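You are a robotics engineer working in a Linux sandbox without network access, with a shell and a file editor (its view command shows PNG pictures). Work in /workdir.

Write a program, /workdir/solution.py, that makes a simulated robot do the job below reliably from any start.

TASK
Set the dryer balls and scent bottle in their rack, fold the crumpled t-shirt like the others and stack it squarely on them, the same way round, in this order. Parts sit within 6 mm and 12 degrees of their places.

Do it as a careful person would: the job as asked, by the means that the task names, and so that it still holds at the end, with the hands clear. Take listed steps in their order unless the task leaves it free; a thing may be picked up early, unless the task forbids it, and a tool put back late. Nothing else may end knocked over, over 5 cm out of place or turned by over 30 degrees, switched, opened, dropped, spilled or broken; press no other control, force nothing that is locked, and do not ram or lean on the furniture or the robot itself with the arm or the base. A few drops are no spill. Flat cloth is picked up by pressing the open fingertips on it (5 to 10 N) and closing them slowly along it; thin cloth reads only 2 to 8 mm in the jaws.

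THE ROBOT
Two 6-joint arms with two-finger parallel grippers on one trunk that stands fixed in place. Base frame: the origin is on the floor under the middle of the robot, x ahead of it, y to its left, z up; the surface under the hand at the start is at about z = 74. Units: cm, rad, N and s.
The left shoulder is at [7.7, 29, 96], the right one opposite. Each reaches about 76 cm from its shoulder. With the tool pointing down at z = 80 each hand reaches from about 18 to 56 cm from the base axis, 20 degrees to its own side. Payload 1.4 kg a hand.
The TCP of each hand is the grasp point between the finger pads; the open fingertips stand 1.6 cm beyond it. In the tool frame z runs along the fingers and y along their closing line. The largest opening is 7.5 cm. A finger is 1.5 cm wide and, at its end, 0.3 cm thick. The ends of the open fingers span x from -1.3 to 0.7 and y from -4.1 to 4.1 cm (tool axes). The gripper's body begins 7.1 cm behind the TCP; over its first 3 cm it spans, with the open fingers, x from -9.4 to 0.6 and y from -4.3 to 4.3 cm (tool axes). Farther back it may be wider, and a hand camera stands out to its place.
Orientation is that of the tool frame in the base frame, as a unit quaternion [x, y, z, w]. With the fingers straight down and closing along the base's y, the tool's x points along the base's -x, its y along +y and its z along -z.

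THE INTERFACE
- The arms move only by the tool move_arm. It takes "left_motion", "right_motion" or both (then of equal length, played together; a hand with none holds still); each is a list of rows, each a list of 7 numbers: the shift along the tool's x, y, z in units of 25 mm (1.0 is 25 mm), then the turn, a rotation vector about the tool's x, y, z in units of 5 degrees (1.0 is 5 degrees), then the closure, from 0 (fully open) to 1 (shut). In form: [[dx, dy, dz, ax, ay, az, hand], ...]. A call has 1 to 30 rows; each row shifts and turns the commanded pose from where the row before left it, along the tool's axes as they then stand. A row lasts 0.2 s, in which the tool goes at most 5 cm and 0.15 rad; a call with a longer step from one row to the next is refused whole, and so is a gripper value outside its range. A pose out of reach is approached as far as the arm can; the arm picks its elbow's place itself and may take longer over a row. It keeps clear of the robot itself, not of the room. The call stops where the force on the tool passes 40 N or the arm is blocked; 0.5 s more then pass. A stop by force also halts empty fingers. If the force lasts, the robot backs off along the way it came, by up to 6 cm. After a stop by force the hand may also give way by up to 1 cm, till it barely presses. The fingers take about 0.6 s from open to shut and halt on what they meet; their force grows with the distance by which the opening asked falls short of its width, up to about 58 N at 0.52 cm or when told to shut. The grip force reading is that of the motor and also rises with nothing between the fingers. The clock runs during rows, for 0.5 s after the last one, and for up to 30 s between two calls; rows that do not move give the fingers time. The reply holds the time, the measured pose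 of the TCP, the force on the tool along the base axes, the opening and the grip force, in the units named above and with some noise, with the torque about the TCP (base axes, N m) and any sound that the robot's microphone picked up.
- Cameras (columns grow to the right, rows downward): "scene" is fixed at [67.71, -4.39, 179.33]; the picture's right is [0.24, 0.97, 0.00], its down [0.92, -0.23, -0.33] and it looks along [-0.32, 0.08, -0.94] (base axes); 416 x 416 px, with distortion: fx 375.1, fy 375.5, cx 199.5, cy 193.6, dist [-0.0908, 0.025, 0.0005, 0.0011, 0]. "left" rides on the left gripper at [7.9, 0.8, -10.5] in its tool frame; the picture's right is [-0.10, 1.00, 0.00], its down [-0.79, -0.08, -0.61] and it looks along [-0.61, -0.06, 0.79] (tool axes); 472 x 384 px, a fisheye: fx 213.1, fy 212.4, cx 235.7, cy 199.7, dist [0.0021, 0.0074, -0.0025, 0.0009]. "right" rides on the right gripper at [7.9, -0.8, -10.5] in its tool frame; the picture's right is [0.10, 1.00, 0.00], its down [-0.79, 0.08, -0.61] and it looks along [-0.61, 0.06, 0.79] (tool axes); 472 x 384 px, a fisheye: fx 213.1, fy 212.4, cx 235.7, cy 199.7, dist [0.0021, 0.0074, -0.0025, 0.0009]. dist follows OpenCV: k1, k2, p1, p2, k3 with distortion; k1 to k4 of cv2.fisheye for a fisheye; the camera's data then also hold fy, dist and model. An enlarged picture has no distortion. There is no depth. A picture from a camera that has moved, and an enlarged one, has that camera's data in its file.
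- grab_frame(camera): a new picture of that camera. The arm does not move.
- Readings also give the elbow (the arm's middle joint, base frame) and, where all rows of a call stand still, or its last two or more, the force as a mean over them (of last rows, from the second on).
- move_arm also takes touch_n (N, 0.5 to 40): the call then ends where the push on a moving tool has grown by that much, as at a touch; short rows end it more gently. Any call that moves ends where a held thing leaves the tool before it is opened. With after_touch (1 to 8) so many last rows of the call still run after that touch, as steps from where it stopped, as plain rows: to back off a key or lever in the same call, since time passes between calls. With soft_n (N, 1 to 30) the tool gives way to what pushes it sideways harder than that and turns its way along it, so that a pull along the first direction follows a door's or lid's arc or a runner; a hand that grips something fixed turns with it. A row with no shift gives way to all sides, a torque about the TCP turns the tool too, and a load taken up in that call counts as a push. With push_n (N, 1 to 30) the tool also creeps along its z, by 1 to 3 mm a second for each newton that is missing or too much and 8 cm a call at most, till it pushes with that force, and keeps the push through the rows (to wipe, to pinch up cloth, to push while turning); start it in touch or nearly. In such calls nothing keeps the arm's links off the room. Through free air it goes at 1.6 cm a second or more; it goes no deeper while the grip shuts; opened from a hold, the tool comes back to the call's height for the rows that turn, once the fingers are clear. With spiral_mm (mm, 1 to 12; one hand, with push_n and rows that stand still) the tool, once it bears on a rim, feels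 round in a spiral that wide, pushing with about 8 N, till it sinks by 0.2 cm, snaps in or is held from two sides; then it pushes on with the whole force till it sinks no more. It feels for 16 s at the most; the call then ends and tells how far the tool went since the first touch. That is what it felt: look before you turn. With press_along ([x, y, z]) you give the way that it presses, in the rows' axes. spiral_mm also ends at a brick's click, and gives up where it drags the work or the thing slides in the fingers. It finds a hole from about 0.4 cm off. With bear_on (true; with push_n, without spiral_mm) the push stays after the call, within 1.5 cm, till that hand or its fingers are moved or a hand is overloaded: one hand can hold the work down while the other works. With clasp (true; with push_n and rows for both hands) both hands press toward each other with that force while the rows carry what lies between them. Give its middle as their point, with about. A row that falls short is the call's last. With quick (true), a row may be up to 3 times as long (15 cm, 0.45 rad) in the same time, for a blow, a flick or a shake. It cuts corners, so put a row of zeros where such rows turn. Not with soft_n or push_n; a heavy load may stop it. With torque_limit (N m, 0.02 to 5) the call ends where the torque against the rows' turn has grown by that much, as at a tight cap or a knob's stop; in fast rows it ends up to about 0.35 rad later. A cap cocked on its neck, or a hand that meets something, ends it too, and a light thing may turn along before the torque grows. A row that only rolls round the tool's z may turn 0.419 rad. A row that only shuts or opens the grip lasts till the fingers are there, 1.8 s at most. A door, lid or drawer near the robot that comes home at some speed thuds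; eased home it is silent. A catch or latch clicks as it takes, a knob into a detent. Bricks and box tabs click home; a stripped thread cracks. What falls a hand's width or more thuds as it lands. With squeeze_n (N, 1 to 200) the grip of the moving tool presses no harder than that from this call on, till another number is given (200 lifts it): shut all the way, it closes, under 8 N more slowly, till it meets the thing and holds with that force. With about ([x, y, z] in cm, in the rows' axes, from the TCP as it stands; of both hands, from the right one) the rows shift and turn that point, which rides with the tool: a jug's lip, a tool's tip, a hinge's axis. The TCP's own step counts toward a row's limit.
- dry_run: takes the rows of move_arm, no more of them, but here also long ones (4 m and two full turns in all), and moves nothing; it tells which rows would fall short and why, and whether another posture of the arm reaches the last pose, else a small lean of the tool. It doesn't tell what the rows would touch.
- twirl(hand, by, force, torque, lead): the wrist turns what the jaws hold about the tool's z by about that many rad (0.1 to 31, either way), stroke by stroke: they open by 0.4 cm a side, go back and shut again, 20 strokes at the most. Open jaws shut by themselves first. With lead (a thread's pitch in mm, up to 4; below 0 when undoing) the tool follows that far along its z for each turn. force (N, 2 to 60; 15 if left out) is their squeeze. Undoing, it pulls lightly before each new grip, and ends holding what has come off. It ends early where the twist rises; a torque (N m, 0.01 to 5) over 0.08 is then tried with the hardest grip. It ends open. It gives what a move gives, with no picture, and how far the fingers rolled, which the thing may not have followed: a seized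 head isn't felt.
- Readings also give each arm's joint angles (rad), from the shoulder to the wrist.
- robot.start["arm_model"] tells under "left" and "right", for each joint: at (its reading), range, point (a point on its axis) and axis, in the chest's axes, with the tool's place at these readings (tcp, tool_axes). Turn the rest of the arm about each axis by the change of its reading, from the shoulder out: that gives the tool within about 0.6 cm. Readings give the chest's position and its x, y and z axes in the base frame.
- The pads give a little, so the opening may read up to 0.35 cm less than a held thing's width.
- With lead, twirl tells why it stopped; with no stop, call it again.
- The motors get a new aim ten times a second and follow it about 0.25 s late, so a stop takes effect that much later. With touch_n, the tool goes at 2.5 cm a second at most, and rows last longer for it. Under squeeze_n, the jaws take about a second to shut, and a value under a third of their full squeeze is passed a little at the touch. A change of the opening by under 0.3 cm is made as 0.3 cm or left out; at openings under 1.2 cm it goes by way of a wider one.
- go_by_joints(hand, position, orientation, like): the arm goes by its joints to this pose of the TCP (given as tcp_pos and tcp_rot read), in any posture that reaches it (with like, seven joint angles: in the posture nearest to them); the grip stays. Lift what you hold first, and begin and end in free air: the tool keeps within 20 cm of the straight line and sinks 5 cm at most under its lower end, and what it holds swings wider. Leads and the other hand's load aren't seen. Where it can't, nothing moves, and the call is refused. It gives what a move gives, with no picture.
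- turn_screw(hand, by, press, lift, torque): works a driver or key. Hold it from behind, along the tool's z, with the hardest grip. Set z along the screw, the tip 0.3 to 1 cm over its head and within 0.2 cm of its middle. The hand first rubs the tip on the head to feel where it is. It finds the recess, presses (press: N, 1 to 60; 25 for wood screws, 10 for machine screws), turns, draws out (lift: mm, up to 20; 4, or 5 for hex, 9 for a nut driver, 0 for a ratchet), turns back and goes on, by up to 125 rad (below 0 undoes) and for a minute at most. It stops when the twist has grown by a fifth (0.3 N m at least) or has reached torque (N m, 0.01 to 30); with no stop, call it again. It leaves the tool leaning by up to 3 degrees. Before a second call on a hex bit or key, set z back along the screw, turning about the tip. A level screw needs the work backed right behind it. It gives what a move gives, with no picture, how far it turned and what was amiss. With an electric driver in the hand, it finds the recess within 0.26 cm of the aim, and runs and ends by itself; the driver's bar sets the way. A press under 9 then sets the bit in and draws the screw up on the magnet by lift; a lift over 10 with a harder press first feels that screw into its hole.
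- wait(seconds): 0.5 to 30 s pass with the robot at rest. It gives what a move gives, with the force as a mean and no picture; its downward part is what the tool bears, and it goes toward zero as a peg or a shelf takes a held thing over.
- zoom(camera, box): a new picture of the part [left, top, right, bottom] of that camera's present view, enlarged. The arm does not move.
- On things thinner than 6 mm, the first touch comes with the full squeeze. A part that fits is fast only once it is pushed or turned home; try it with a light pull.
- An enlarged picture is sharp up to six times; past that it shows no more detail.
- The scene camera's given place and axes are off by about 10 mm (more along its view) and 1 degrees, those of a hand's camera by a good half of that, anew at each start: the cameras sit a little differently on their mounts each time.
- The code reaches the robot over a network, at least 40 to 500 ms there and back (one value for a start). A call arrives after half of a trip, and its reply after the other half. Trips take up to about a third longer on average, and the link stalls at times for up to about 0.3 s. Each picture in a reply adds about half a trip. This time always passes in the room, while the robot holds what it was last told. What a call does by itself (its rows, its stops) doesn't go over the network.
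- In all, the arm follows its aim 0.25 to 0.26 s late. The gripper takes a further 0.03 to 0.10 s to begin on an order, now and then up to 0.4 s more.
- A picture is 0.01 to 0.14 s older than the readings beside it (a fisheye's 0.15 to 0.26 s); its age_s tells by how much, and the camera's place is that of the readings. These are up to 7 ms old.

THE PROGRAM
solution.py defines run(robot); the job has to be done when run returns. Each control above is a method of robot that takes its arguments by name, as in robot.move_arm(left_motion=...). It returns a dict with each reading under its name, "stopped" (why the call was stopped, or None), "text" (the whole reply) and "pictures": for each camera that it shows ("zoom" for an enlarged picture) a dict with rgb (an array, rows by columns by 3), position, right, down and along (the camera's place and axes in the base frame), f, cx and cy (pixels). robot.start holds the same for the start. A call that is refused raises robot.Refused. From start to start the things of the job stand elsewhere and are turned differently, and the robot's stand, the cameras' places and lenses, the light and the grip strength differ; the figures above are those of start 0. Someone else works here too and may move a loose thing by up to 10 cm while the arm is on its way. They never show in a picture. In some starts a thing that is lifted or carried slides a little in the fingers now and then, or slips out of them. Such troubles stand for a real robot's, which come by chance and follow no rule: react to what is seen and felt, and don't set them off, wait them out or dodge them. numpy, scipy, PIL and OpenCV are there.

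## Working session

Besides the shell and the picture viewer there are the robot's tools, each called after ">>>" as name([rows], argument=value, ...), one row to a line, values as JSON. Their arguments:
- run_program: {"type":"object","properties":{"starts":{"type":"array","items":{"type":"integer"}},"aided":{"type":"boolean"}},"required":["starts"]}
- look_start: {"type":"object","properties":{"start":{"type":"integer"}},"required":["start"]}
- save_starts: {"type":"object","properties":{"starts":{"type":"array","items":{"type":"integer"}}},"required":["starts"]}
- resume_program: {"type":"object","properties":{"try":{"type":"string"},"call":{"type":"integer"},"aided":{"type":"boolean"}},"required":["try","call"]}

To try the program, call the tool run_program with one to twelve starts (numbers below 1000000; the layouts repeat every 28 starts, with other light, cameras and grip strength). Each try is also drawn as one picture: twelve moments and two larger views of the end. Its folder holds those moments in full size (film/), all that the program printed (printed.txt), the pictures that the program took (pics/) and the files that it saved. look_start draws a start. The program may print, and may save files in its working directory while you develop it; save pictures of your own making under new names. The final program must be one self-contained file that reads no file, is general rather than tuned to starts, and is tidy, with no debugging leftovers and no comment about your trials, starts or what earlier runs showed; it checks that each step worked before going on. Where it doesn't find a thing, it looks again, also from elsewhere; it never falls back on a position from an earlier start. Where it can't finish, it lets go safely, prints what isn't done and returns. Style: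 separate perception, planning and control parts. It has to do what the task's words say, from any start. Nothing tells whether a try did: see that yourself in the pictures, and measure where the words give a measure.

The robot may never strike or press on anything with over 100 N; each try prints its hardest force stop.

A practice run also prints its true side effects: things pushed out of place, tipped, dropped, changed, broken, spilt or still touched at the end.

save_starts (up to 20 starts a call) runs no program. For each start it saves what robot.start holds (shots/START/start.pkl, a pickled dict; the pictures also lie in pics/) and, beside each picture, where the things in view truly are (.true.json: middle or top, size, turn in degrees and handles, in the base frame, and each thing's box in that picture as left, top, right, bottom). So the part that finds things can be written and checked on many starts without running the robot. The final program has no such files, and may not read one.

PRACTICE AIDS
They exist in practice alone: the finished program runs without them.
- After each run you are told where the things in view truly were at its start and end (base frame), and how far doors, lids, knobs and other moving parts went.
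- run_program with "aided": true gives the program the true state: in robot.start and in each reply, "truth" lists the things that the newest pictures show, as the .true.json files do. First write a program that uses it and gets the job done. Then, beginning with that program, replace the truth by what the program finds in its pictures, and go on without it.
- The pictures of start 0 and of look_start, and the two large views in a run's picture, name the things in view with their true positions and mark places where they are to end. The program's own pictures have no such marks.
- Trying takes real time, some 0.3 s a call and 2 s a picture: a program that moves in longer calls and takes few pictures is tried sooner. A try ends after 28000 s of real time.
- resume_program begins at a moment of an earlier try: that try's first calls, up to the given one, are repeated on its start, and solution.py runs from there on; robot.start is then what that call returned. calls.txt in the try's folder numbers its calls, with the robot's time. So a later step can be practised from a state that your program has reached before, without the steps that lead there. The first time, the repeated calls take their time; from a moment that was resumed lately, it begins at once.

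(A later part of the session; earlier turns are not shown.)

```bash
cd /workdir; wc -l src/* dev/*.py; cat src/a_head.py
```

```text
   207 src/a_head.py
   461 src/b_see.py
   153 src/d_plan.py
    92 src/f_control.py
   441 src/g_job.py
     6 src/z_run.py
    44 dev/cam.py
    10 dev/d1.py
   177 dev/e1.py
     8 dev/ed.py
    24 dev/kin.py
    21 dev/lay.py
    33 dev/lib.py
    15 dev/m.py
    24 dev/mock.py
    23 dev/show.py
    30 dev/spy.py
    12 dev/t1.py
    18 dev/t10.py
    16 dev/t11.py
     5 dev/t12.py
    24 dev/t13.py
    18 dev/t14.py
    15 dev/t15.py
    25 dev/t2.py
    24 dev/t3.py
     7 dev/t4.py
     9 dev/t5.py
    22 dev/t6.py
    15 dev/t7.py
    14 dev/t8.py
    14 dev/t9.py
    39 dev/t_tip.py
    12 dev/v.py
    35 dev/x1.py
    12 dev/x_arc.py
    33 dev/x_balls.py
   150 dev/x_base.py
     6 dev/x_bottle.py
    21 dev/x_half2.py
    23 dev/x_half3.py
    20 dev/x_lay2.py
    14 dev/x_probe.py
    11 dev/x_side.py
    24 dev/x_strip.py
  2407 total
"""Rack the dryer balls and the scent bottle, fold the t-shirt and stack it on the pile.

The file has five parts: geometry, perception, planning, control and the job itself.
Lengths are in cm and angles in degrees, in the robot's base frame, unless a name says otherwise.
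"""
import itertools
import math
import re
import time
from collections import namedtuple

import cv2
import numpy as np
from scipy import ndimage
from scipy.optimize import least_squares
from scipy.spatial.transform import Rotation

SIDE = {"left": 1.0, "right": -1.0}
OTHER = {"left": "right", "right": "left"}
TABLE_Z = 74.0
UP = np.array([0.0, 0.0, 1.0])

BALL_RADIUS = 2.6
BALL_Z = TABLE_Z + BALL_RADIUS
SEATED_BALL_Z = TABLE_Z + 3.5
BOTTLE_RADIUS, BOTTLE_HEIGHT = 1.2, 6.4
CAP_RADIUS, CAP_FOOT = 0.9, 4.7

RACK_SIZE = (13.2, 24.4)
RACK_Z = TABLE_Z + 1.8
SEATS = np.array([(u, v) for v in (-8.8, -2.1, 4.6) for u in (-3.4, 3.4)])
SEAT_RADIUS = 2.0
SOCKET = np.array([0.0, 10.2])
SOCKET_RADIUS, SOCKET_DEPTH = 1.35, 1.3

PILE_SIZE = (22.9, 18.9)
PILE_Z = TABLE_Z + 4.2


class Trouble(Exception):
    """A step did not work out."""


# ----------------------------------------------------------------------------------------------
# Geometry
# ----------------------------------------------------------------------------------------------

def unit(angle):
    return np.array([math.cos(math.radians(angle)), math.sin(math.radians(angle))])


def angle_of(vector):
    return math.degrees(math.atan2(vector[1], vector[0]))


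def wrap(angle, period=360.0):
    return (angle + period / 2) % period - period / 2


def length(vector):
    return np.linalg.norm(vector, axis=-1)


def first(items):
    return items[0]


def last(items):
    return items[-1]


def at(xy, z):
    """Points of the plane, raised to the height z."""
    xy = np.asarray(xy, float)[..., :2]
    return np.concatenate([xy, np.broadcast_to(z, xy.shape[:-1])[..., None]], axis=-1)


class Frame:
    """A place and a heading on the table."""

    def __init__(self, origin, heading):
        self.origin, self.heading = np.array(origin[:2], float), float(heading)
        self.axes = np.array([unit(heading), unit(heading + 90)])

    def world(self, local):
        return self.origin + np.asarray(local, float) @ self.axes

    def local(self, world):
        return (np.asarray(world, float)[..., :2] - self.origin) @ self.axes.T

    def distance(self, world, size):
        """Signed distance of points from the rectangle of this size round the origin."""
        beyond = np.abs(self.local(world)) - np.array(size) / 2
        return length(np.maximum(beyond, 0)) + np.minimum(beyond.max(axis=-1), 0)


def turn_about(vector):
    """The rotation matrix of a rotation vector in rad."""
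    return cv2.Rodrigues(np.asarray(vector, float))[0]


def attitude(yaw, lean=(0.0, 0.0)):
    """A hand pointing down, closing along yaw + 90, its fingers leaning toward the vector lean."""
    c, s = unit(yaw)
    upright = np.array([[-c, -s, 0.0], [-s, c, 0.0], [0.0, 0.0, -1.0]])
    return turn_about(np.radians([lean[1], -lean[0], 0.0])) @ upright


def yaw_and_lean(rot):
    """The inverse of attitude."""
    fingers = rot[:, 2]
    lean = unit(angle_of(fingers)) * math.degrees(math.acos(min(1.0, max(-1.0, -fingers[2]))))
    upright = turn_about(np.radians([-lean[1], lean[0], 0.0])) @ rot
    return angle_of(-upright[:, 0]), lean


Pose = namedtuple("Pose", "pos rot")

JOINT_LOW = (-2.583, -1.536, 0.5, -1.536, 0.035, -2.059)
JOINT_HIGH = (3.019, 2.059, 3.054, 1.536, 3.107, 2.059)
UPPER_ARM, FOREARM, WRIST_LINK, ELBOW_BEND = 26.4, 25.225, 7.4, 0.2402
WRIST = np.array([-4.4, 0.0, -16.63])
FINGERTIP = np.array([-0.3, 0.0, 1.6])


def arm_base(hand):
    return np.array([6.0, 30.0 * SIDE[hand]])


def bearing(hand, point):
    return angle_of(np.asarray(point)[:2] - arm_base(hand))


def stretch(hand, point):
    """How far a point lies from the arm's upright axis."""
    return length(np.asarray(point)[..., :2] - arm_base(hand))


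def joints(hand, pose):
    """The joint angles (rad) that give this pose, or None if it is too far."""
    side = SIDE[hand]
    wx, wy, wz = (pose.pos + pose.rot @ WRIST - (6.0, 30.0 * side, 96.0)).tolist()
    swing = math.atan2(wy, wx)
    c, s = math.cos(swing), math.sin(swing)
    (xx, yx, zx), (xy, yy, zy), (_, _, zz) = pose.rot.tolist()
    pitch = math.atan2(zx * c + zy * s, zz) % (2 * math.pi)
    out = math.hypot(wx, wy) - 2.0 - WRIST_LINK * math.sin(pitch)
    up = wz - WRIST_LINK * math.cos(pitch)
    cosine = (out ** 2 + up ** 2 - UPPER_ARM ** 2 - FOREARM ** 2) / (2 * UPPER_ARM * FOREARM)
    if abs(cosine) >= 1:
        return None
    bend = math.acos(cosine)
    shoulder = math.atan2(out, up) - math.atan2(FOREARM * math.sin(bend), UPPER_ARM + FOREARM * cosine)
    elbow = bend + ELBOW_BEND
    sway = math.asin(max(-1.0, min(1.0, zy * c - zx * s)))
    roll = math.atan2(xy * c - xx * s, yy * c - yx * s)
    return -side * swing, shoulder, elbow, pitch - shoulder - elbow, math.pi / 2 + side * sway, -side * roll


def body_gap(pose):
    """The free space between a hand and the robot's stand, trunk and shoulders."""
    centres, radii = hand_balls(pose)
    x, y, z = centres.T
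    stand = np.maximum(x - 18.3, np.maximum(z - 86.3, np.abs(y) - 44.0))
    trunk = np.maximum(x - 14.5, np.abs(y) - 20.0)
    shoulder = np.hypot(x - 7.7, np.abs(y) - 30.0) - 6.0 + np.maximum(z - 99.0, 0.0)
    return (np.minimum(np.minimum(stand, trunk), shoulder) - radii).min()


def reachable(hand, pose, margin=0.06):
    """Whether the arm can take this pose, clear of its joints' ends and of the robot's body."""
    angles = joints(hand, pose)
    if angles is None or not all(lo + margin < q < hi - margin for lo, q, hi in zip(JOINT_LOW, angles, JOINT_HIGH)):
        return False
    return pose.pos[0] > 38.0 or body_gap(pose) > 25.0 * margin


HAND_BALLS = np.array([  # x, y, z in the tool frame and radius of the balls that stand in for a hand
    (-1.5, 0.0, -3.5, 2.0), (-1.5, -3.0, -8.5, 2.2), (-1.5, 3.0, -8.5, 2.2), (-7.2, -2.2, -8.8, 2.2),
    (-7.2, 2.2, -8.8, 2.2), (-4.4, 0.0, -11.0, 4.6), (-4.4, 0.0, -16.6, 5.0), (8.2, 0.0, -10.8, 2.0),
    (3.5, 0.0, -13.5, 1.2)])


def hand_balls(pose):
    return pose.pos + HAND_BALLS[:, :3] @ pose.rot.T, HAND_BALLS[:, 3]


def arm_balls(hand, pose):
    """Centres and radii of balls that cover the hand and the forearm."""
    centres, radii = hand_balls(pose)
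    angles = joints(hand, pose)
    if angles is None:
        return centres, radii
    swing, shoulder, elbow, wrist = angles[:4]
    out = at(unit(math.degrees(-SIDE[hand] * swing)), 0.0)
    joint = at(arm_base(hand), 96.0) + 2.0 * out + UPPER_ARM * (math.sin(shoulder) * out + math.cos(shoulder) * UP)
    pitch = shoulder + elbow + wrist
    end = pose.pos + pose.rot @ WRIST - WRIST_LINK * (math.sin(pitch) * out + math.cos(pitch) * UP)
    return np.vstack([centres, np.linspace(joint, end, 5)]), np.append(radii, [4.5] * 5)


def arm_gap(left, right):
    """The free space between the two arms at these poses."""
    (a, ra), (b, rb) = arm_balls("left", left), arm_balls("right", right)
    return (length(a[:, None] - b) - ra[:, None] - rb).min()
```

```bash
cd /workdir; cat src/b_see.py
```

```text
# ----------------------------------------------------------------------------------------------
# Perception
# ----------------------------------------------------------------------------------------------

FINGER_APEX = np.array([0.6, 3.94, 1.6])
LEVEL_AXES = np.array([(0.0, 1.0, 0.0), (-0.835, 0.0, -0.55), (-0.55, 0.0, 0.835)])
LEVEL_F = 400.0
PICTURE_LAG = 0.45


def ramp(values, zero, one):
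    return np.clip((values - zero) / (one - zero), 0.0, 1.0)


def peak_index(values):
    return np.unravel_index(values.argmax(), values.shape)


def tones(rgb):
    """Log brightness, warmth (red over blue) and greenness (green over red)."""
    logs = np.log(rgb.astype(np.float32) + 4)
    return np.stack([logs.mean(axis=-1), logs[..., 0] - logs[..., 2], logs[..., 1] - logs[..., 0]], axis=-1)


class View:
    """A picture with its camera. Tones are counted from those of the bare table."""

    def __init__(self, picture, wood=(0.0, 0.0, 0.0)):
        self.tone = tones(np.asarray(picture["rgb"])) - np.float32(wood)
        self.lit = np.asarray(picture["rgb"]).max(axis=-1) > 6
        self.position = np.array(picture["position"], float)
        self.axes = np.array([picture["right"], picture["down"], picture["along"]], float)
        self.focal = np.array([picture["f"], picture.get("fy", picture["f"])], float)
        self.centre = np.array([picture["cx"], picture["cy"]], float)
        self.dist, self.fisheye = picture.get("dist"), picture.get("model") == "fisheye"
        self.tool, self.opening, self.screens = None, 0.0, []

    def pixels(self, points):
        x, y, z = np.moveaxis((np.asarray(points, float) - self.position) @ self.axes.T, -1, 0)
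        k = self.dist
        if self.fisheye:
            r = np.maximum(np.hypot(x, y), 1e-9)
            t = np.arctan2(r, z)
            scale = t * np.polyval([k[3], k[2], k[1], k[0], 1.0], t * t) / r
            x, y = x * scale, y * scale
        else:
            x, y = x / np.maximum(z, 1e-3), y / np.maximum(z, 1e-3)
            if k is not None:
                r2 = x * x + y * y
                gain = np.polyval([k[4], k[1], k[0], 1.0], r2)
                x, y = (x * gain + 2 * k[2] * x * y + k[3] * (r2 + 2 * x * x),
                        y * gain + k[2] * (r2 + 2 * y * y) + 2 * k[3] * x * y)
        return np.stack([x, y], axis=-1) * self.focal + self.centre

    def tone_at(self, points):
        """The tones at a 2-D array of points."""
        uv = self.pixels(points).astype(np.float32)
        return cv2.remap(self.tone, uv, None, cv2.INTER_LINEAR, borderMode=cv2.BORDER_REPLICATE)

    def sees(self, points):
        """Whether each point is in plain view."""
        uv = np.round(np.clip(self.pixels(points), -1, self.lit.shape[::-1])).astype(int)
        seen = np.pad(self.lit, (0, 1))[uv[..., 1], uv[..., 0]]
        rays = points - self.position
        reach = length(rays)
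        if self.fisheye:
            seen &= rays @ self.axes[2] > 0.48 * reach
        if self.tool is not None:
            seen &= ~self._behind_own_hand(rays)
        for centre, radius in self.screens:
            along = rays @ (centre - self.position) / reach
            seen &= (length(centre - self.position) ** 2 - along ** 2 > radius ** 2) | (along < 0) | (along > reach)
        return seen

    def _behind_own_hand(self, rays):
        def levelled(tool_rays):
            x, y, z = np.moveaxis(tool_rays @ LEVEL_AXES.T, -1, 0)
            return LEVEL_F * x / np.maximum(z, 1e-3), LEVEL_F * y / np.maximum(z, 1e-3)

        u, v = levelled(rays @ self.tool.rot)
        camera = (self.position - self.tool.pos) @ self.tool.rot
        hidden = np.zeros(u.shape, bool)
        for side in (-1, 1):
            apex = np.array([FINGER_APEX[0], side * (FINGER_APEX[1] - 3.75 + self.opening / 2), FINGER_APEX[2]])
            apex_u, apex_v = levelled(apex - camera)
            out, down = side * (u - apex_u), v - apex_v
            hidden |= (down > 170) | ((down > -8) & (out > -13) & (out < 12 + np.maximum(0.7 * down, 1.3 * down - 35)))
        return hidden

    def miss(self, points, centre):
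        """By how much the lines of sight to the points miss a centre."""
        rays = points - self.position
        return length(np.cross(rays, centre - self.position)) / length(rays)

    def onto(self, ray, z):
        return self.position + ray * (z - self.position[2]) / ray[2]


class Plan:
    """The view from straight above of a level plane; the arrays are indexed by x, then y."""

    def __init__(self, view, centre, half, z, step):
        count = np.ceil(np.broadcast_to(half, 2) / step).astype(int)
        self.step, self.origin = step, np.asarray(centre, float)[:2] - count * step
        self.xy = self.place(np.moveaxis(np.indices(2 * count + 1), 0, -1))
        self.seen = view.sees(at(self.xy, z))
        self.light, self.warm, self.green = np.moveaxis(view.tone_at(at(self.xy, z)), -1, 0)

    def place(self, index):
        return self.origin + np.asarray(index) * self.step

    def read(self, values, xy):
        """Values of an array of this plan at any places."""
        index = np.moveaxis((np.asarray(xy) - self.origin) / self.step, -1, 0)
        flat = ndimage.map_coordinates(np.float32(values), index.reshape(2, -1), order=1)
        return flat.reshape(index.shape[1:])

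    def ring_mean(self, values, inner, outer, known=None):
        """The mean of the known values in a ring round each cell, and the known share of that ring."""
        reach = int(outer / self.step) + 1
        radius = self.step * np.hypot(*np.mgrid[-reach:reach + 1, -reach:reach + 1])
        kernel = ramp(radius, outer + self.step / 2, outer - self.step / 2)
        if inner > 0:
            kernel *= ramp(radius, inner - self.step / 2, inner + self.step / 2)
        kernel = np.float32(kernel / kernel.sum())
        known = np.float32(self.seen if known is None else known)
        share = cv2.filter2D(known, -1, kernel, borderType=cv2.BORDER_CONSTANT)
        total = cv2.filter2D(np.float32(values) * known, -1, kernel, borderType=cv2.BORDER_CONSTANT)
        return total / np.maximum(share, 1e-3), share

    def peaks(self, values, least, apart):
        """The places of the local maxima, the highest first."""
        found, values = [], values.copy()
        while values.max() > least:
            found.append(self.place(peak_index(values)))
            values[length(self.xy - found[-1]) < apart] = least
        return found

    def teal(self):
        return ramp(self.green, 0.24, 0.48)

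    def yellow(self):
        return ramp(self.warm, 0.3, 0.6) * ramp(self.light, -0.3, 0.0) * ramp(self.green, -0.1, 0.0)

    def neutral(self):
        return ramp(self.warm, -0.08, -0.24) * ramp(self.green, 0.42, 0.28)

    def white(self):
        return self.neutral() * ramp(self.light, -0.45, -0.05)

    def wooden(self):
        return ramp(np.abs(self.warm), 0.3, 0.15) * ramp(np.abs(self.green), 0.2, 0.1) * ramp(self.light, -0.6, -0.35)


def wood_tone(view):
    """The tones of the bare table, which fills most of the stretch ahead of the robot."""
    plan = Plan(view, (50.0, np.clip(view.position[1], -20, 15)), (17.0, 28.0), TABLE_Z, 1.0)
    tone = np.stack([plan.light, plan.warm, plan.green], axis=-1)[plan.seen & (plan.green < 0.15)]
    return np.median(tone[tone[:, 1] > np.percentile(tone[:, 1], 25)], axis=0)


def mount_error(view, tool):
    """How far a hand's camera sits from its given place (tool axes), told by the open fingertips."""
    across, down = np.meshgrid(np.arange(-200, 200) / LEVEL_F, np.arange(-100, 220) / LEVEL_F)
    rays = np.stack([across, down, np.ones_like(down)], axis=-1) @ LEVEL_AXES
    tone = cv2.GaussianBlur(view.tone_at(view.position + rays @ tool.rot.T), (0, 0), 1)
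    band = tone[200:260].reshape(-1, 3)
    tone -= np.median(band[band[:, 0] < np.percentile(band[:, 0], 25)], axis=0)
    background = np.maximum(ramp(tone[..., 0], 0.35, 0.75), ramp(length(tone[..., 1:]), 0.09, 0.32))
    wedge = np.zeros((141, 141), np.uint8)
    cv2.fillPoly(wedge, [np.array([(-2, 0), (-5, 18), (-4, 60), (-1, 90), (60, 82), (33, 52), (3, 0)]) + 70], 1)
    inside = np.float32(wedge - cv2.erode(wedge, np.ones((9, 9), np.uint8)))
    outside = np.float32(cv2.dilate(wedge, np.ones((9, 9), np.uint8)) - wedge)
    inside[112:], outside[112:] = 0, 0
    kernel = outside / outside.sum() - inside / inside.sum()
    one = cv2.filter2D(np.float32(background), -1, kernel[:, ::-1].copy())[30:170, :160]
    two = cv2.filter2D(np.float32(background), -1, kernel)[30:170, 240:]
    rows = np.arange(140)
    score = one.max(axis=1)[:, None] + two.max(axis=1) - 0.002 * (rows[:, None] - rows) ** 2
    i, j = peak_index(score)
    a, b = rays[30 + i, one[i].argmax()], rays[30 + j, 240 + two[j].argmax()]
    camera = FINGER_APEX * (1, 0, 1) - (a + b) * FINGER_APEX[1] / (b[1] - a[1])
    return camera - (view.position - tool.pos) @ tool.rot


Table = namedtuple("Table", "near far right left")


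def find_table(view):
    """The table's edges; one that is out of view is put where the view ends."""
    plan = Plan(view, (52.0, -12.0), (45.0, 80.0), TABLE_Z, 0.25)
    top = np.maximum(plan.wooden(), np.maximum(plan.teal() * (plan.xy[..., 1] < 20), plan.yellow()))

    def span(profile, places):
        gain = np.concatenate([[0.0], np.cumsum(profile - 0.5)])
        end = np.argmax(gain - np.minimum.accumulate(gain))
        return places[np.argmin(gain[:end + 1])], places[end - 1]

    def share(axis, wanted):
        known = plan.seen & wanted
        return (top * known).sum(axis=axis) / np.maximum(known.sum(axis=axis), 1)

    near, far = span(share(1, np.abs(plan.xy[..., 1] + 5) < 28), plan.xy[:, 0, 0])
    right, left = span(share(0, np.abs(plan.xy[..., 0] - (near + far) / 2) < 26), plan.xy[0, :, 1])
    return Table(*map(float, (near, far, right, left)))


def on_table(table, xy, margin=0.0):
    x, y = np.moveaxis(np.asarray(xy)[..., :2], -1, 0)
    return (x > table.near + margin) & (x < table.far - margin) & (y < table.left - max(margin, 0.0))


def outline_ball(view, guess):
    """Fits a ball's outline near a guess. Gives the ray to its middle, its distance and the share of good outline."""
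    distance = length(guess - view.position)
    ray = (guess - view.position) / distance
    across = np.cross(ray, view.axes[1])
    across /= length(across)
    axes = np.array([across, np.cross(ray, across)])
    expected = math.tan(math.asin(min(0.9, BALL_RADIUS / distance)))
    spokes = np.array([unit(a) for a in range(0, 360, 8)])
    radii = expected * np.linspace(0.5, 1.5, 51)
    points = view.position + distance * (ray + radii[:, None, None] * (spokes @ axes))
    tone, seen = ndimage.gaussian_filter1d(view.tone_at(points), 1.3, axis=0, order=1), view.sees(points)
    edge = np.maximum(tone[..., 1], 0) + np.maximum(-0.5 * tone[..., 0], 0) + np.maximum(tone[..., 2], 0)
    edge *= ndimage.minimum_filter1d(seen, 5, axis=0)
    usable = edge.max(axis=0) > 0.012
    if usable.sum() < 12:
        return ray, distance, 0.0
    rim = (radii[edge.argmax(axis=0), None] * spokes)[usable] / expected
    fit = least_squares(lambda c: np.append(length(rim - c[:2]) - c[2], 0.3 * (c[2] - 1)), (0.0, 0.0, 1.0),
                        loss="cauchy", f_scale=0.03)
    ray = ray + expected * fit.x[:2] @ axes
    good = (np.abs(fit.fun[:-1]) < 0.07).sum() / len(spokes) * (abs(fit.x[2] - 1) < 0.22)
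    return ray / length(ray), BALL_RADIUS / math.sin(math.atan(expected * fit.x[2])), good


def find_balls(view, table, centre, half):
    """The places of the balls within a window."""
    plan = Plan(view, centre, np.add(half, 4.5), BALL_Z, 0.3)
    white = plan.white()
    core, share = plan.ring_mean(white, 0.0, 2.0)
    score = (core - 0.8 * plan.ring_mean(white, 3.4, 4.2)[0]) * (share > 0.6) * on_table(table, plan.xy, -2.0)
    balls = []
    for xy in plan.peaks(score * (np.abs(plan.xy - centre[:2]) < half).all(axis=-1), 0.3, 4.0):
        ray, _, good = outline_ball(view, at(xy, BALL_Z))
        place = view.onto(ray, BALL_Z)[:2]
        if good > 0.5 and all(length(place - other) > 3.5 for other in balls):
            balls.append(place)
    return balls


def hole_map(plan, radius):
    """How much each cell looks like the middle of a hole of this radius, from 0 to 1."""
    known = plan.seen & ~ndimage.binary_dilation(np.maximum(plan.white() * (plan.light > -0.1), plan.teal()) > 0.3, iterations=2)
    inside, share = plan.ring_mean(plan.light, radius - 0.45, radius, known)
    outside, other = plan.ring_mean(plan.light, radius, radius + 0.45, known)
    return np.tanh(np.maximum(outside - inside, 0) / 0.2) * ramp(np.minimum(share, other), 0.2, 0.7)


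def border(size, count):
    """Points spread evenly along the sides of a rectangle round the origin."""
    steps = np.linspace(-0.8, 0.8, count)
    return np.array([p for s in steps for p in ((s, 1), (s, -1), (1, s), (-1, s))]) * np.array(size) / 2


def find_rack(view, centre, half, headings, step=0.25):
    """The rack's frame, matched by its holes, its seated balls and its outline, and the match from 0 to 1."""
    plan = Plan(view, centre, np.add(half, 17.0), RACK_Z, step)
    raised = Plan(view, centre, np.add(half, 17.0), SEATED_BALL_Z, step)
    white = raised.white()
    filled = np.maximum(raised.ring_mean(white, 0.0, 2.5)[0] - raised.ring_mean(white, 2.9, 3.6)[0], 0)
    seat, socket = (cv2.GaussianBlur(np.float32(values), (0, 0), 0.3 / step) / 9 for values in (
        np.maximum(hole_map(plan, SEAT_RADIUS), 0.6 * filled), hole_map(plan, SOCKET_RADIUS)))
    shade = np.float32(np.where(plan.seen & (plan.white() < 0.5), ramp(plan.light, -0.05, -0.22), 0.5))
    terms = [(seat, spot) for spot in SEATS] + [(socket, SOCKET)]
    for margin, values in ((-1.6, 0.012 * shade), (3.6, -0.012 * shade)):
        terms += [(values, spot) for spot in border(np.add(RACK_SIZE, margin), 5)]
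    rim = int(17.0 / step)
    size, fits = np.array(seat.shape) - 2 * rim, []
    for heading in headings:
        shifts = rim + np.round(Frame((0, 0), heading).world([spot for _, spot in terms]) / step).astype(int)
        total = sum(values[i:i + size[0], j:j + size[1]] for (values, _), (i, j) in zip(terms, shifts))
        fits.append((float(total.max()), Frame(plan.place(np.add(peak_index(total), rim)), heading)))
    return max(fits, key=first)[::-1]


DARKER, WHITER, GREYER, UNLIKE = (7.0, 0.0, 0.0), (-1.5, 5.0, 0.0), (2.0, 3.0, 5.0), (0.0, 0.0, 0.0)


def edge(points, tangents, outward, cue):
    """Rows of point, tangent, outward direction and cue: how the inside differs in tone from the outside."""
    return np.stack(np.broadcast_arrays(*map(np.float64, (points, tangents, outward, cue))), axis=1)


def circle_edge(centre, radius, angles, cue, axes=np.eye(3)):
    spokes, tangents = (np.array([unit(a + turn) for a in angles]) @ axes[:2] for turn in (0, 90))
    return edge(centre + radius * spokes, tangents, spokes, cue)


def ball_edge(view, centre):
    axes = np.linalg.svd([centre - view.position])[2][1:]
    radius = BALL_RADIUS / math.sqrt(1 - (BALL_RADIUS / length(centre - view.position)) ** 2)
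    return circle_edge(centre, radius, range(0, 360, 15), WHITER, axes)


def rack_edges(view, rack, filled):
    """The edges of the rack, with balls in the filled seats."""
    edges = [circle_edge(at(rack.world(SOCKET), RACK_Z), SOCKET_RADIUS, range(0, 360, 20), DARKER)]
    for place, full in zip(rack.world(SEATS), filled):
        edges.append(ball_edge(view, at(place, SEATED_BALL_Z)) if full else
                     circle_edge(at(place, RACK_Z), SEAT_RADIUS, range(0, 360, 24), DARKER))
    rim = border(RACK_SIZE, 7)
    outward = np.trunc(rim / RACK_SIZE * 2.01) @ rack.axes
    edges.append(edge(at(rack.world(rim), RACK_Z), at(outward[:, ::-1] * (1, -1), 0), at(outward, 0), UNLIKE))
    edges = np.concatenate(edges)
    for centre in at(rack.world(SEATS[filled]), SEATED_BALL_Z):
        edges = edges[view.miss(edges[:, 0], centre) > BALL_RADIUS - 0.05]
    return edges


def bottle_edges(view, foot, up=UP):
    """The outline of a bottle whose axis runs along up."""
    side = np.cross(up, foot - view.position)
    axes = np.array([np.cross(side, up), side]) / length(side)
    edges = [circle_edge(foot + BOTTLE_HEIGHT * up, CAP_RADIUS, range(-90, 91, 15), GREYER, axes),
             circle_edge(foot + CAP_FOOT * up, CAP_RADIUS, range(130, 231, 25), UNLIKE, axes),
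             circle_edge(foot, BOTTLE_RADIUS, range(120, 241, 15), UNLIKE, axes)]
    for side in (axes[1], -axes[1]):
        edges.append(edge(foot + CAP_RADIUS * side + np.outer((5.0, 5.5, 6.0), up), up, side, GREYER))
        edges.append(edge(foot + BOTTLE_RADIUS * side + np.outer(np.linspace(0.3, 3.5, 7), up), up, side, UNLIKE))
    return np.concatenate(edges)


def fit_edges(view, edges, pivot, spread, widest=0.6):
    """Fits a model's edges to the picture, by a shift and a turn (rad) about the pivot of the given spread.

    Gives where the pivot truly is, the turn as a matrix, and the match from 0 to 1."""
    points, tangents, outward, cues = np.moveaxis(edges, 1, 0)
    normals = np.cross(tangents, points - view.position)
    normals *= (np.sign((normals * outward).sum(axis=1)) / length(normals))[:, None]
    random = np.random.default_rng(0)
    best, scatter = np.zeros(6), np.diag(np.square(spread))
    for count, gap in zip((2500, 2000) + 6 * (700,), np.geomspace(widest, 0.14, 8)):
        seen = view.sees(pivot + best[:3] + (points - pivot) @ turn_about(best[3:]).T)
        if seen.sum() < 8:
            return pivot, np.eye(3), 0.0
        tries = random.multivariate_normal(best, scatter, count)
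        turns = Rotation.from_rotvec(tries[:, 3:]).as_matrix().transpose(0, 2, 1)
        inner, outer = (view.tone_at(pivot + tries[:, None, :3] + (points + side * normals - pivot)[seen] @ turns)
                        for side in (-gap, gap))
        contrast = np.where(cues[seen].any(axis=1), ((outer - inner) * cues[seen]).sum(axis=2),
                            3.0 * length(outer - inner))
        before_cloth = 4.0 * np.minimum(outer[..., 2] - inner[..., 2], 2 * (outer[..., 2] - 0.3)) * (inner[..., 2] < 0.3)
        match = np.tanh(np.where(before_cloth > 0, np.maximum(before_cloth, contrast), contrast)).mean(axis=1)
        order = np.argsort(0.006 * ((tries / spread) ** 2).sum(axis=1) - match)
        elite = tries[order[:30]]
        best, scatter = elite[:10].mean(axis=0), 1.6 * np.cov(elite.T)
    return pivot + best[:3], turn_about(best[3:]), float(match[order[0]])


def filled_seats(view, rack):
    """For each seat: whether a ball sits in it."""
    plan = Plan(view, rack.origin, 16.0, SEATED_BALL_Z, 0.3)
    seats = at(rack.world(SEATS), SEATED_BALL_Z)
    filled = plan.read(plan.ring_mean(plan.white(), 0.0, 1.6)[0], seats[:, :2]) > 0.6
    for index in np.flatnonzero(filled):
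        ray, _, good = outline_ball(view, seats[index])
        filled[index] = good < 0.4 or length(view.onto(ray, SEATED_BALL_Z) - seats[index]) < 1.2
    return filled


def bottle_map(view, centre, half, floor, step):
    """A plan, and how much each of its cells looks like the place of an upright bottle standing at floor."""
    top = Plan(view, centre, half, floor + BOTTLE_HEIGHT, step)
    grey = top.neutral() * ramp(top.light, 0.25, -0.05)
    cap, share = top.ring_mean(grey, 0.0, CAP_RADIUS)
    cap -= top.ring_mean(grey, CAP_RADIUS + 0.1, CAP_RADIUS + 1.0)[0]
    body = 0.0
    for height in (0.6, 4.0):
        plan = Plan(view, centre, half, floor + height, step)
        around = cv2.medianBlur(np.uint8(np.clip(plan.light * 60 + 150, 0, 255)), int(4.5 / step) * 2 + 1)
        odd = np.maximum.reduce([ramp((around - 150.0) / 60 - plan.light, 0.08, 0.3), plan.neutral(),
                                 ramp(plan.green, -0.05, -0.14)]) * (1 - plan.teal())
        body += plan.ring_mean(odd, 0.0, BOTTLE_RADIUS)[0]
        body -= plan.ring_mean(odd, BOTTLE_RADIUS + 0.1, BOTTLE_RADIUS + 1.0)[0]
    return top, np.sqrt(np.maximum(cap, 0) * np.maximum(body / 2, 0)) * (share > 0.7)


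def find_bottle(view, centre, half, allowed=lambda xy: True, floor=TABLE_Z):
    """The likely places of the upright bottle's foot, the best first, each with its match from 0 to 1."""
    plan, likeness = bottle_map(view, centre, half, floor, 0.15 if np.max(half) < 15 else 0.25)
    places = plan.peaks(likeness * allowed(plan.xy), 0.15, 3.0)[:6]
    return [(at(place, floor), float(plan.read(likeness, place))) for place in places]


def fit_bottle(view, foot, spread=0.6, up=UP, sway=0.04):
    """The place of the bottle's foot near a guess, the direction of its axis, and the match."""
    waist, turn, match = fit_edges(view, bottle_edges(view, foot, up), foot + 4.0 * up, 3 * (spread,) + (sway, sway, 0.01), 0.3)
    return waist - 4.0 * turn @ up, turn @ up, match


def fit_ball(view, centre):
    """The place of a ball's middle near a guess, and the match."""
    place, _, match = fit_edges(view, ball_edge(view, centre), centre, (0.9, 0.9, 0.9, 0.001, 0.001, 0.001))
    return place, match


def fit_rack(view, rack, filled, spot):
    """Where the view shows a spot on the rack's top, the turn that levels the view, and the match."""
    return fit_edges(view, rack_edges(view, rack, filled), at(rack.world(spot), RACK_Z), (1.2, 1.2, 0.9, 0.06, 0.06, 0.06))


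def cloth_mask(plan):
    mask = np.uint8(np.maximum(plan.teal(), plan.yellow() * ndimage.binary_fill_holes(plan.teal() > 0.5)) > 0.5)
    return cv2.morphologyEx(mask, cv2.MORPH_OPEN, np.ones((3, 3), np.uint8)) > 0


class Eyes:
    """Takes the pictures and corrects them for the cameras' errors."""

    def __init__(self, robot, arms):
        self.robot, self.arms = robot, arms
        self.offset = np.zeros(3)
        self.scene_camera = View(robot.start["pictures"]["scene"])
        self.wood = {name: wood_tone(View(robot.start["pictures"][name])) for name in ("scene", *SIDE)}
        self.mount_errors = {hand: [mount_error(View(robot.start["pictures"][hand]), arms.pose(hand))] for hand in SIDE}

    def _arm_screens(self, hands):
        return [ball for hand in hands for ball in zip(*arm_balls(hand, self.arms.pose(hand)))]

    def _scene_view(self, picture):
        view = View(picture, self.wood["scene"])
        view.position += self.offset
        view.screens = self._arm_screens(SIDE)
        keep(view, self.wood['scene'])  #D
        return view

    def scene(self):
        return self._scene_view(self.robot.grab_frame(camera="scene")["pictures"]["scene"])

    def zoom(self, centre, half):
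        """The scene camera's enlarged view of a round patch of the table."""
        rim = at(np.array([unit(a) for a in range(0, 360, 30)]) * half + centre[:2], TABLE_Z + 2) - self.offset
        pixels, most = self.scene_camera.pixels(rim), min(self.scene_camera.lit.shape) - 1
        side = int(min(np.ptp(pixels, axis=0).max(), most))
        left, top = np.clip((pixels.min(axis=0) + pixels.max(axis=0) - side) / 2, 0, most - side).astype(int).tolist()
        return self._scene_view(self.robot.zoom(camera="scene", box=[left, top, left + side, top + side])["pictures"]["zoom"])

    def hand(self, hand):
        time.sleep(PICTURE_LAG)
        view = View(self.robot.grab_frame(camera=hand)["pictures"][hand], self.wood[hand])
        tool, opening = self.arms.pose(hand), self.arms.opening(hand)
        if opening > 7.4 and len(self.mount_errors[hand]) < 5:
            self.mount_errors[hand].append(mount_error(view, tool))
        view.position += tool.rot @ np.median(self.mount_errors[hand], axis=0)
        view.tool, view.opening, view.screens = tool, opening, self._arm_screens([OTHER[hand]])
        keep(view, self.wood[hand])  #D
        return view
```

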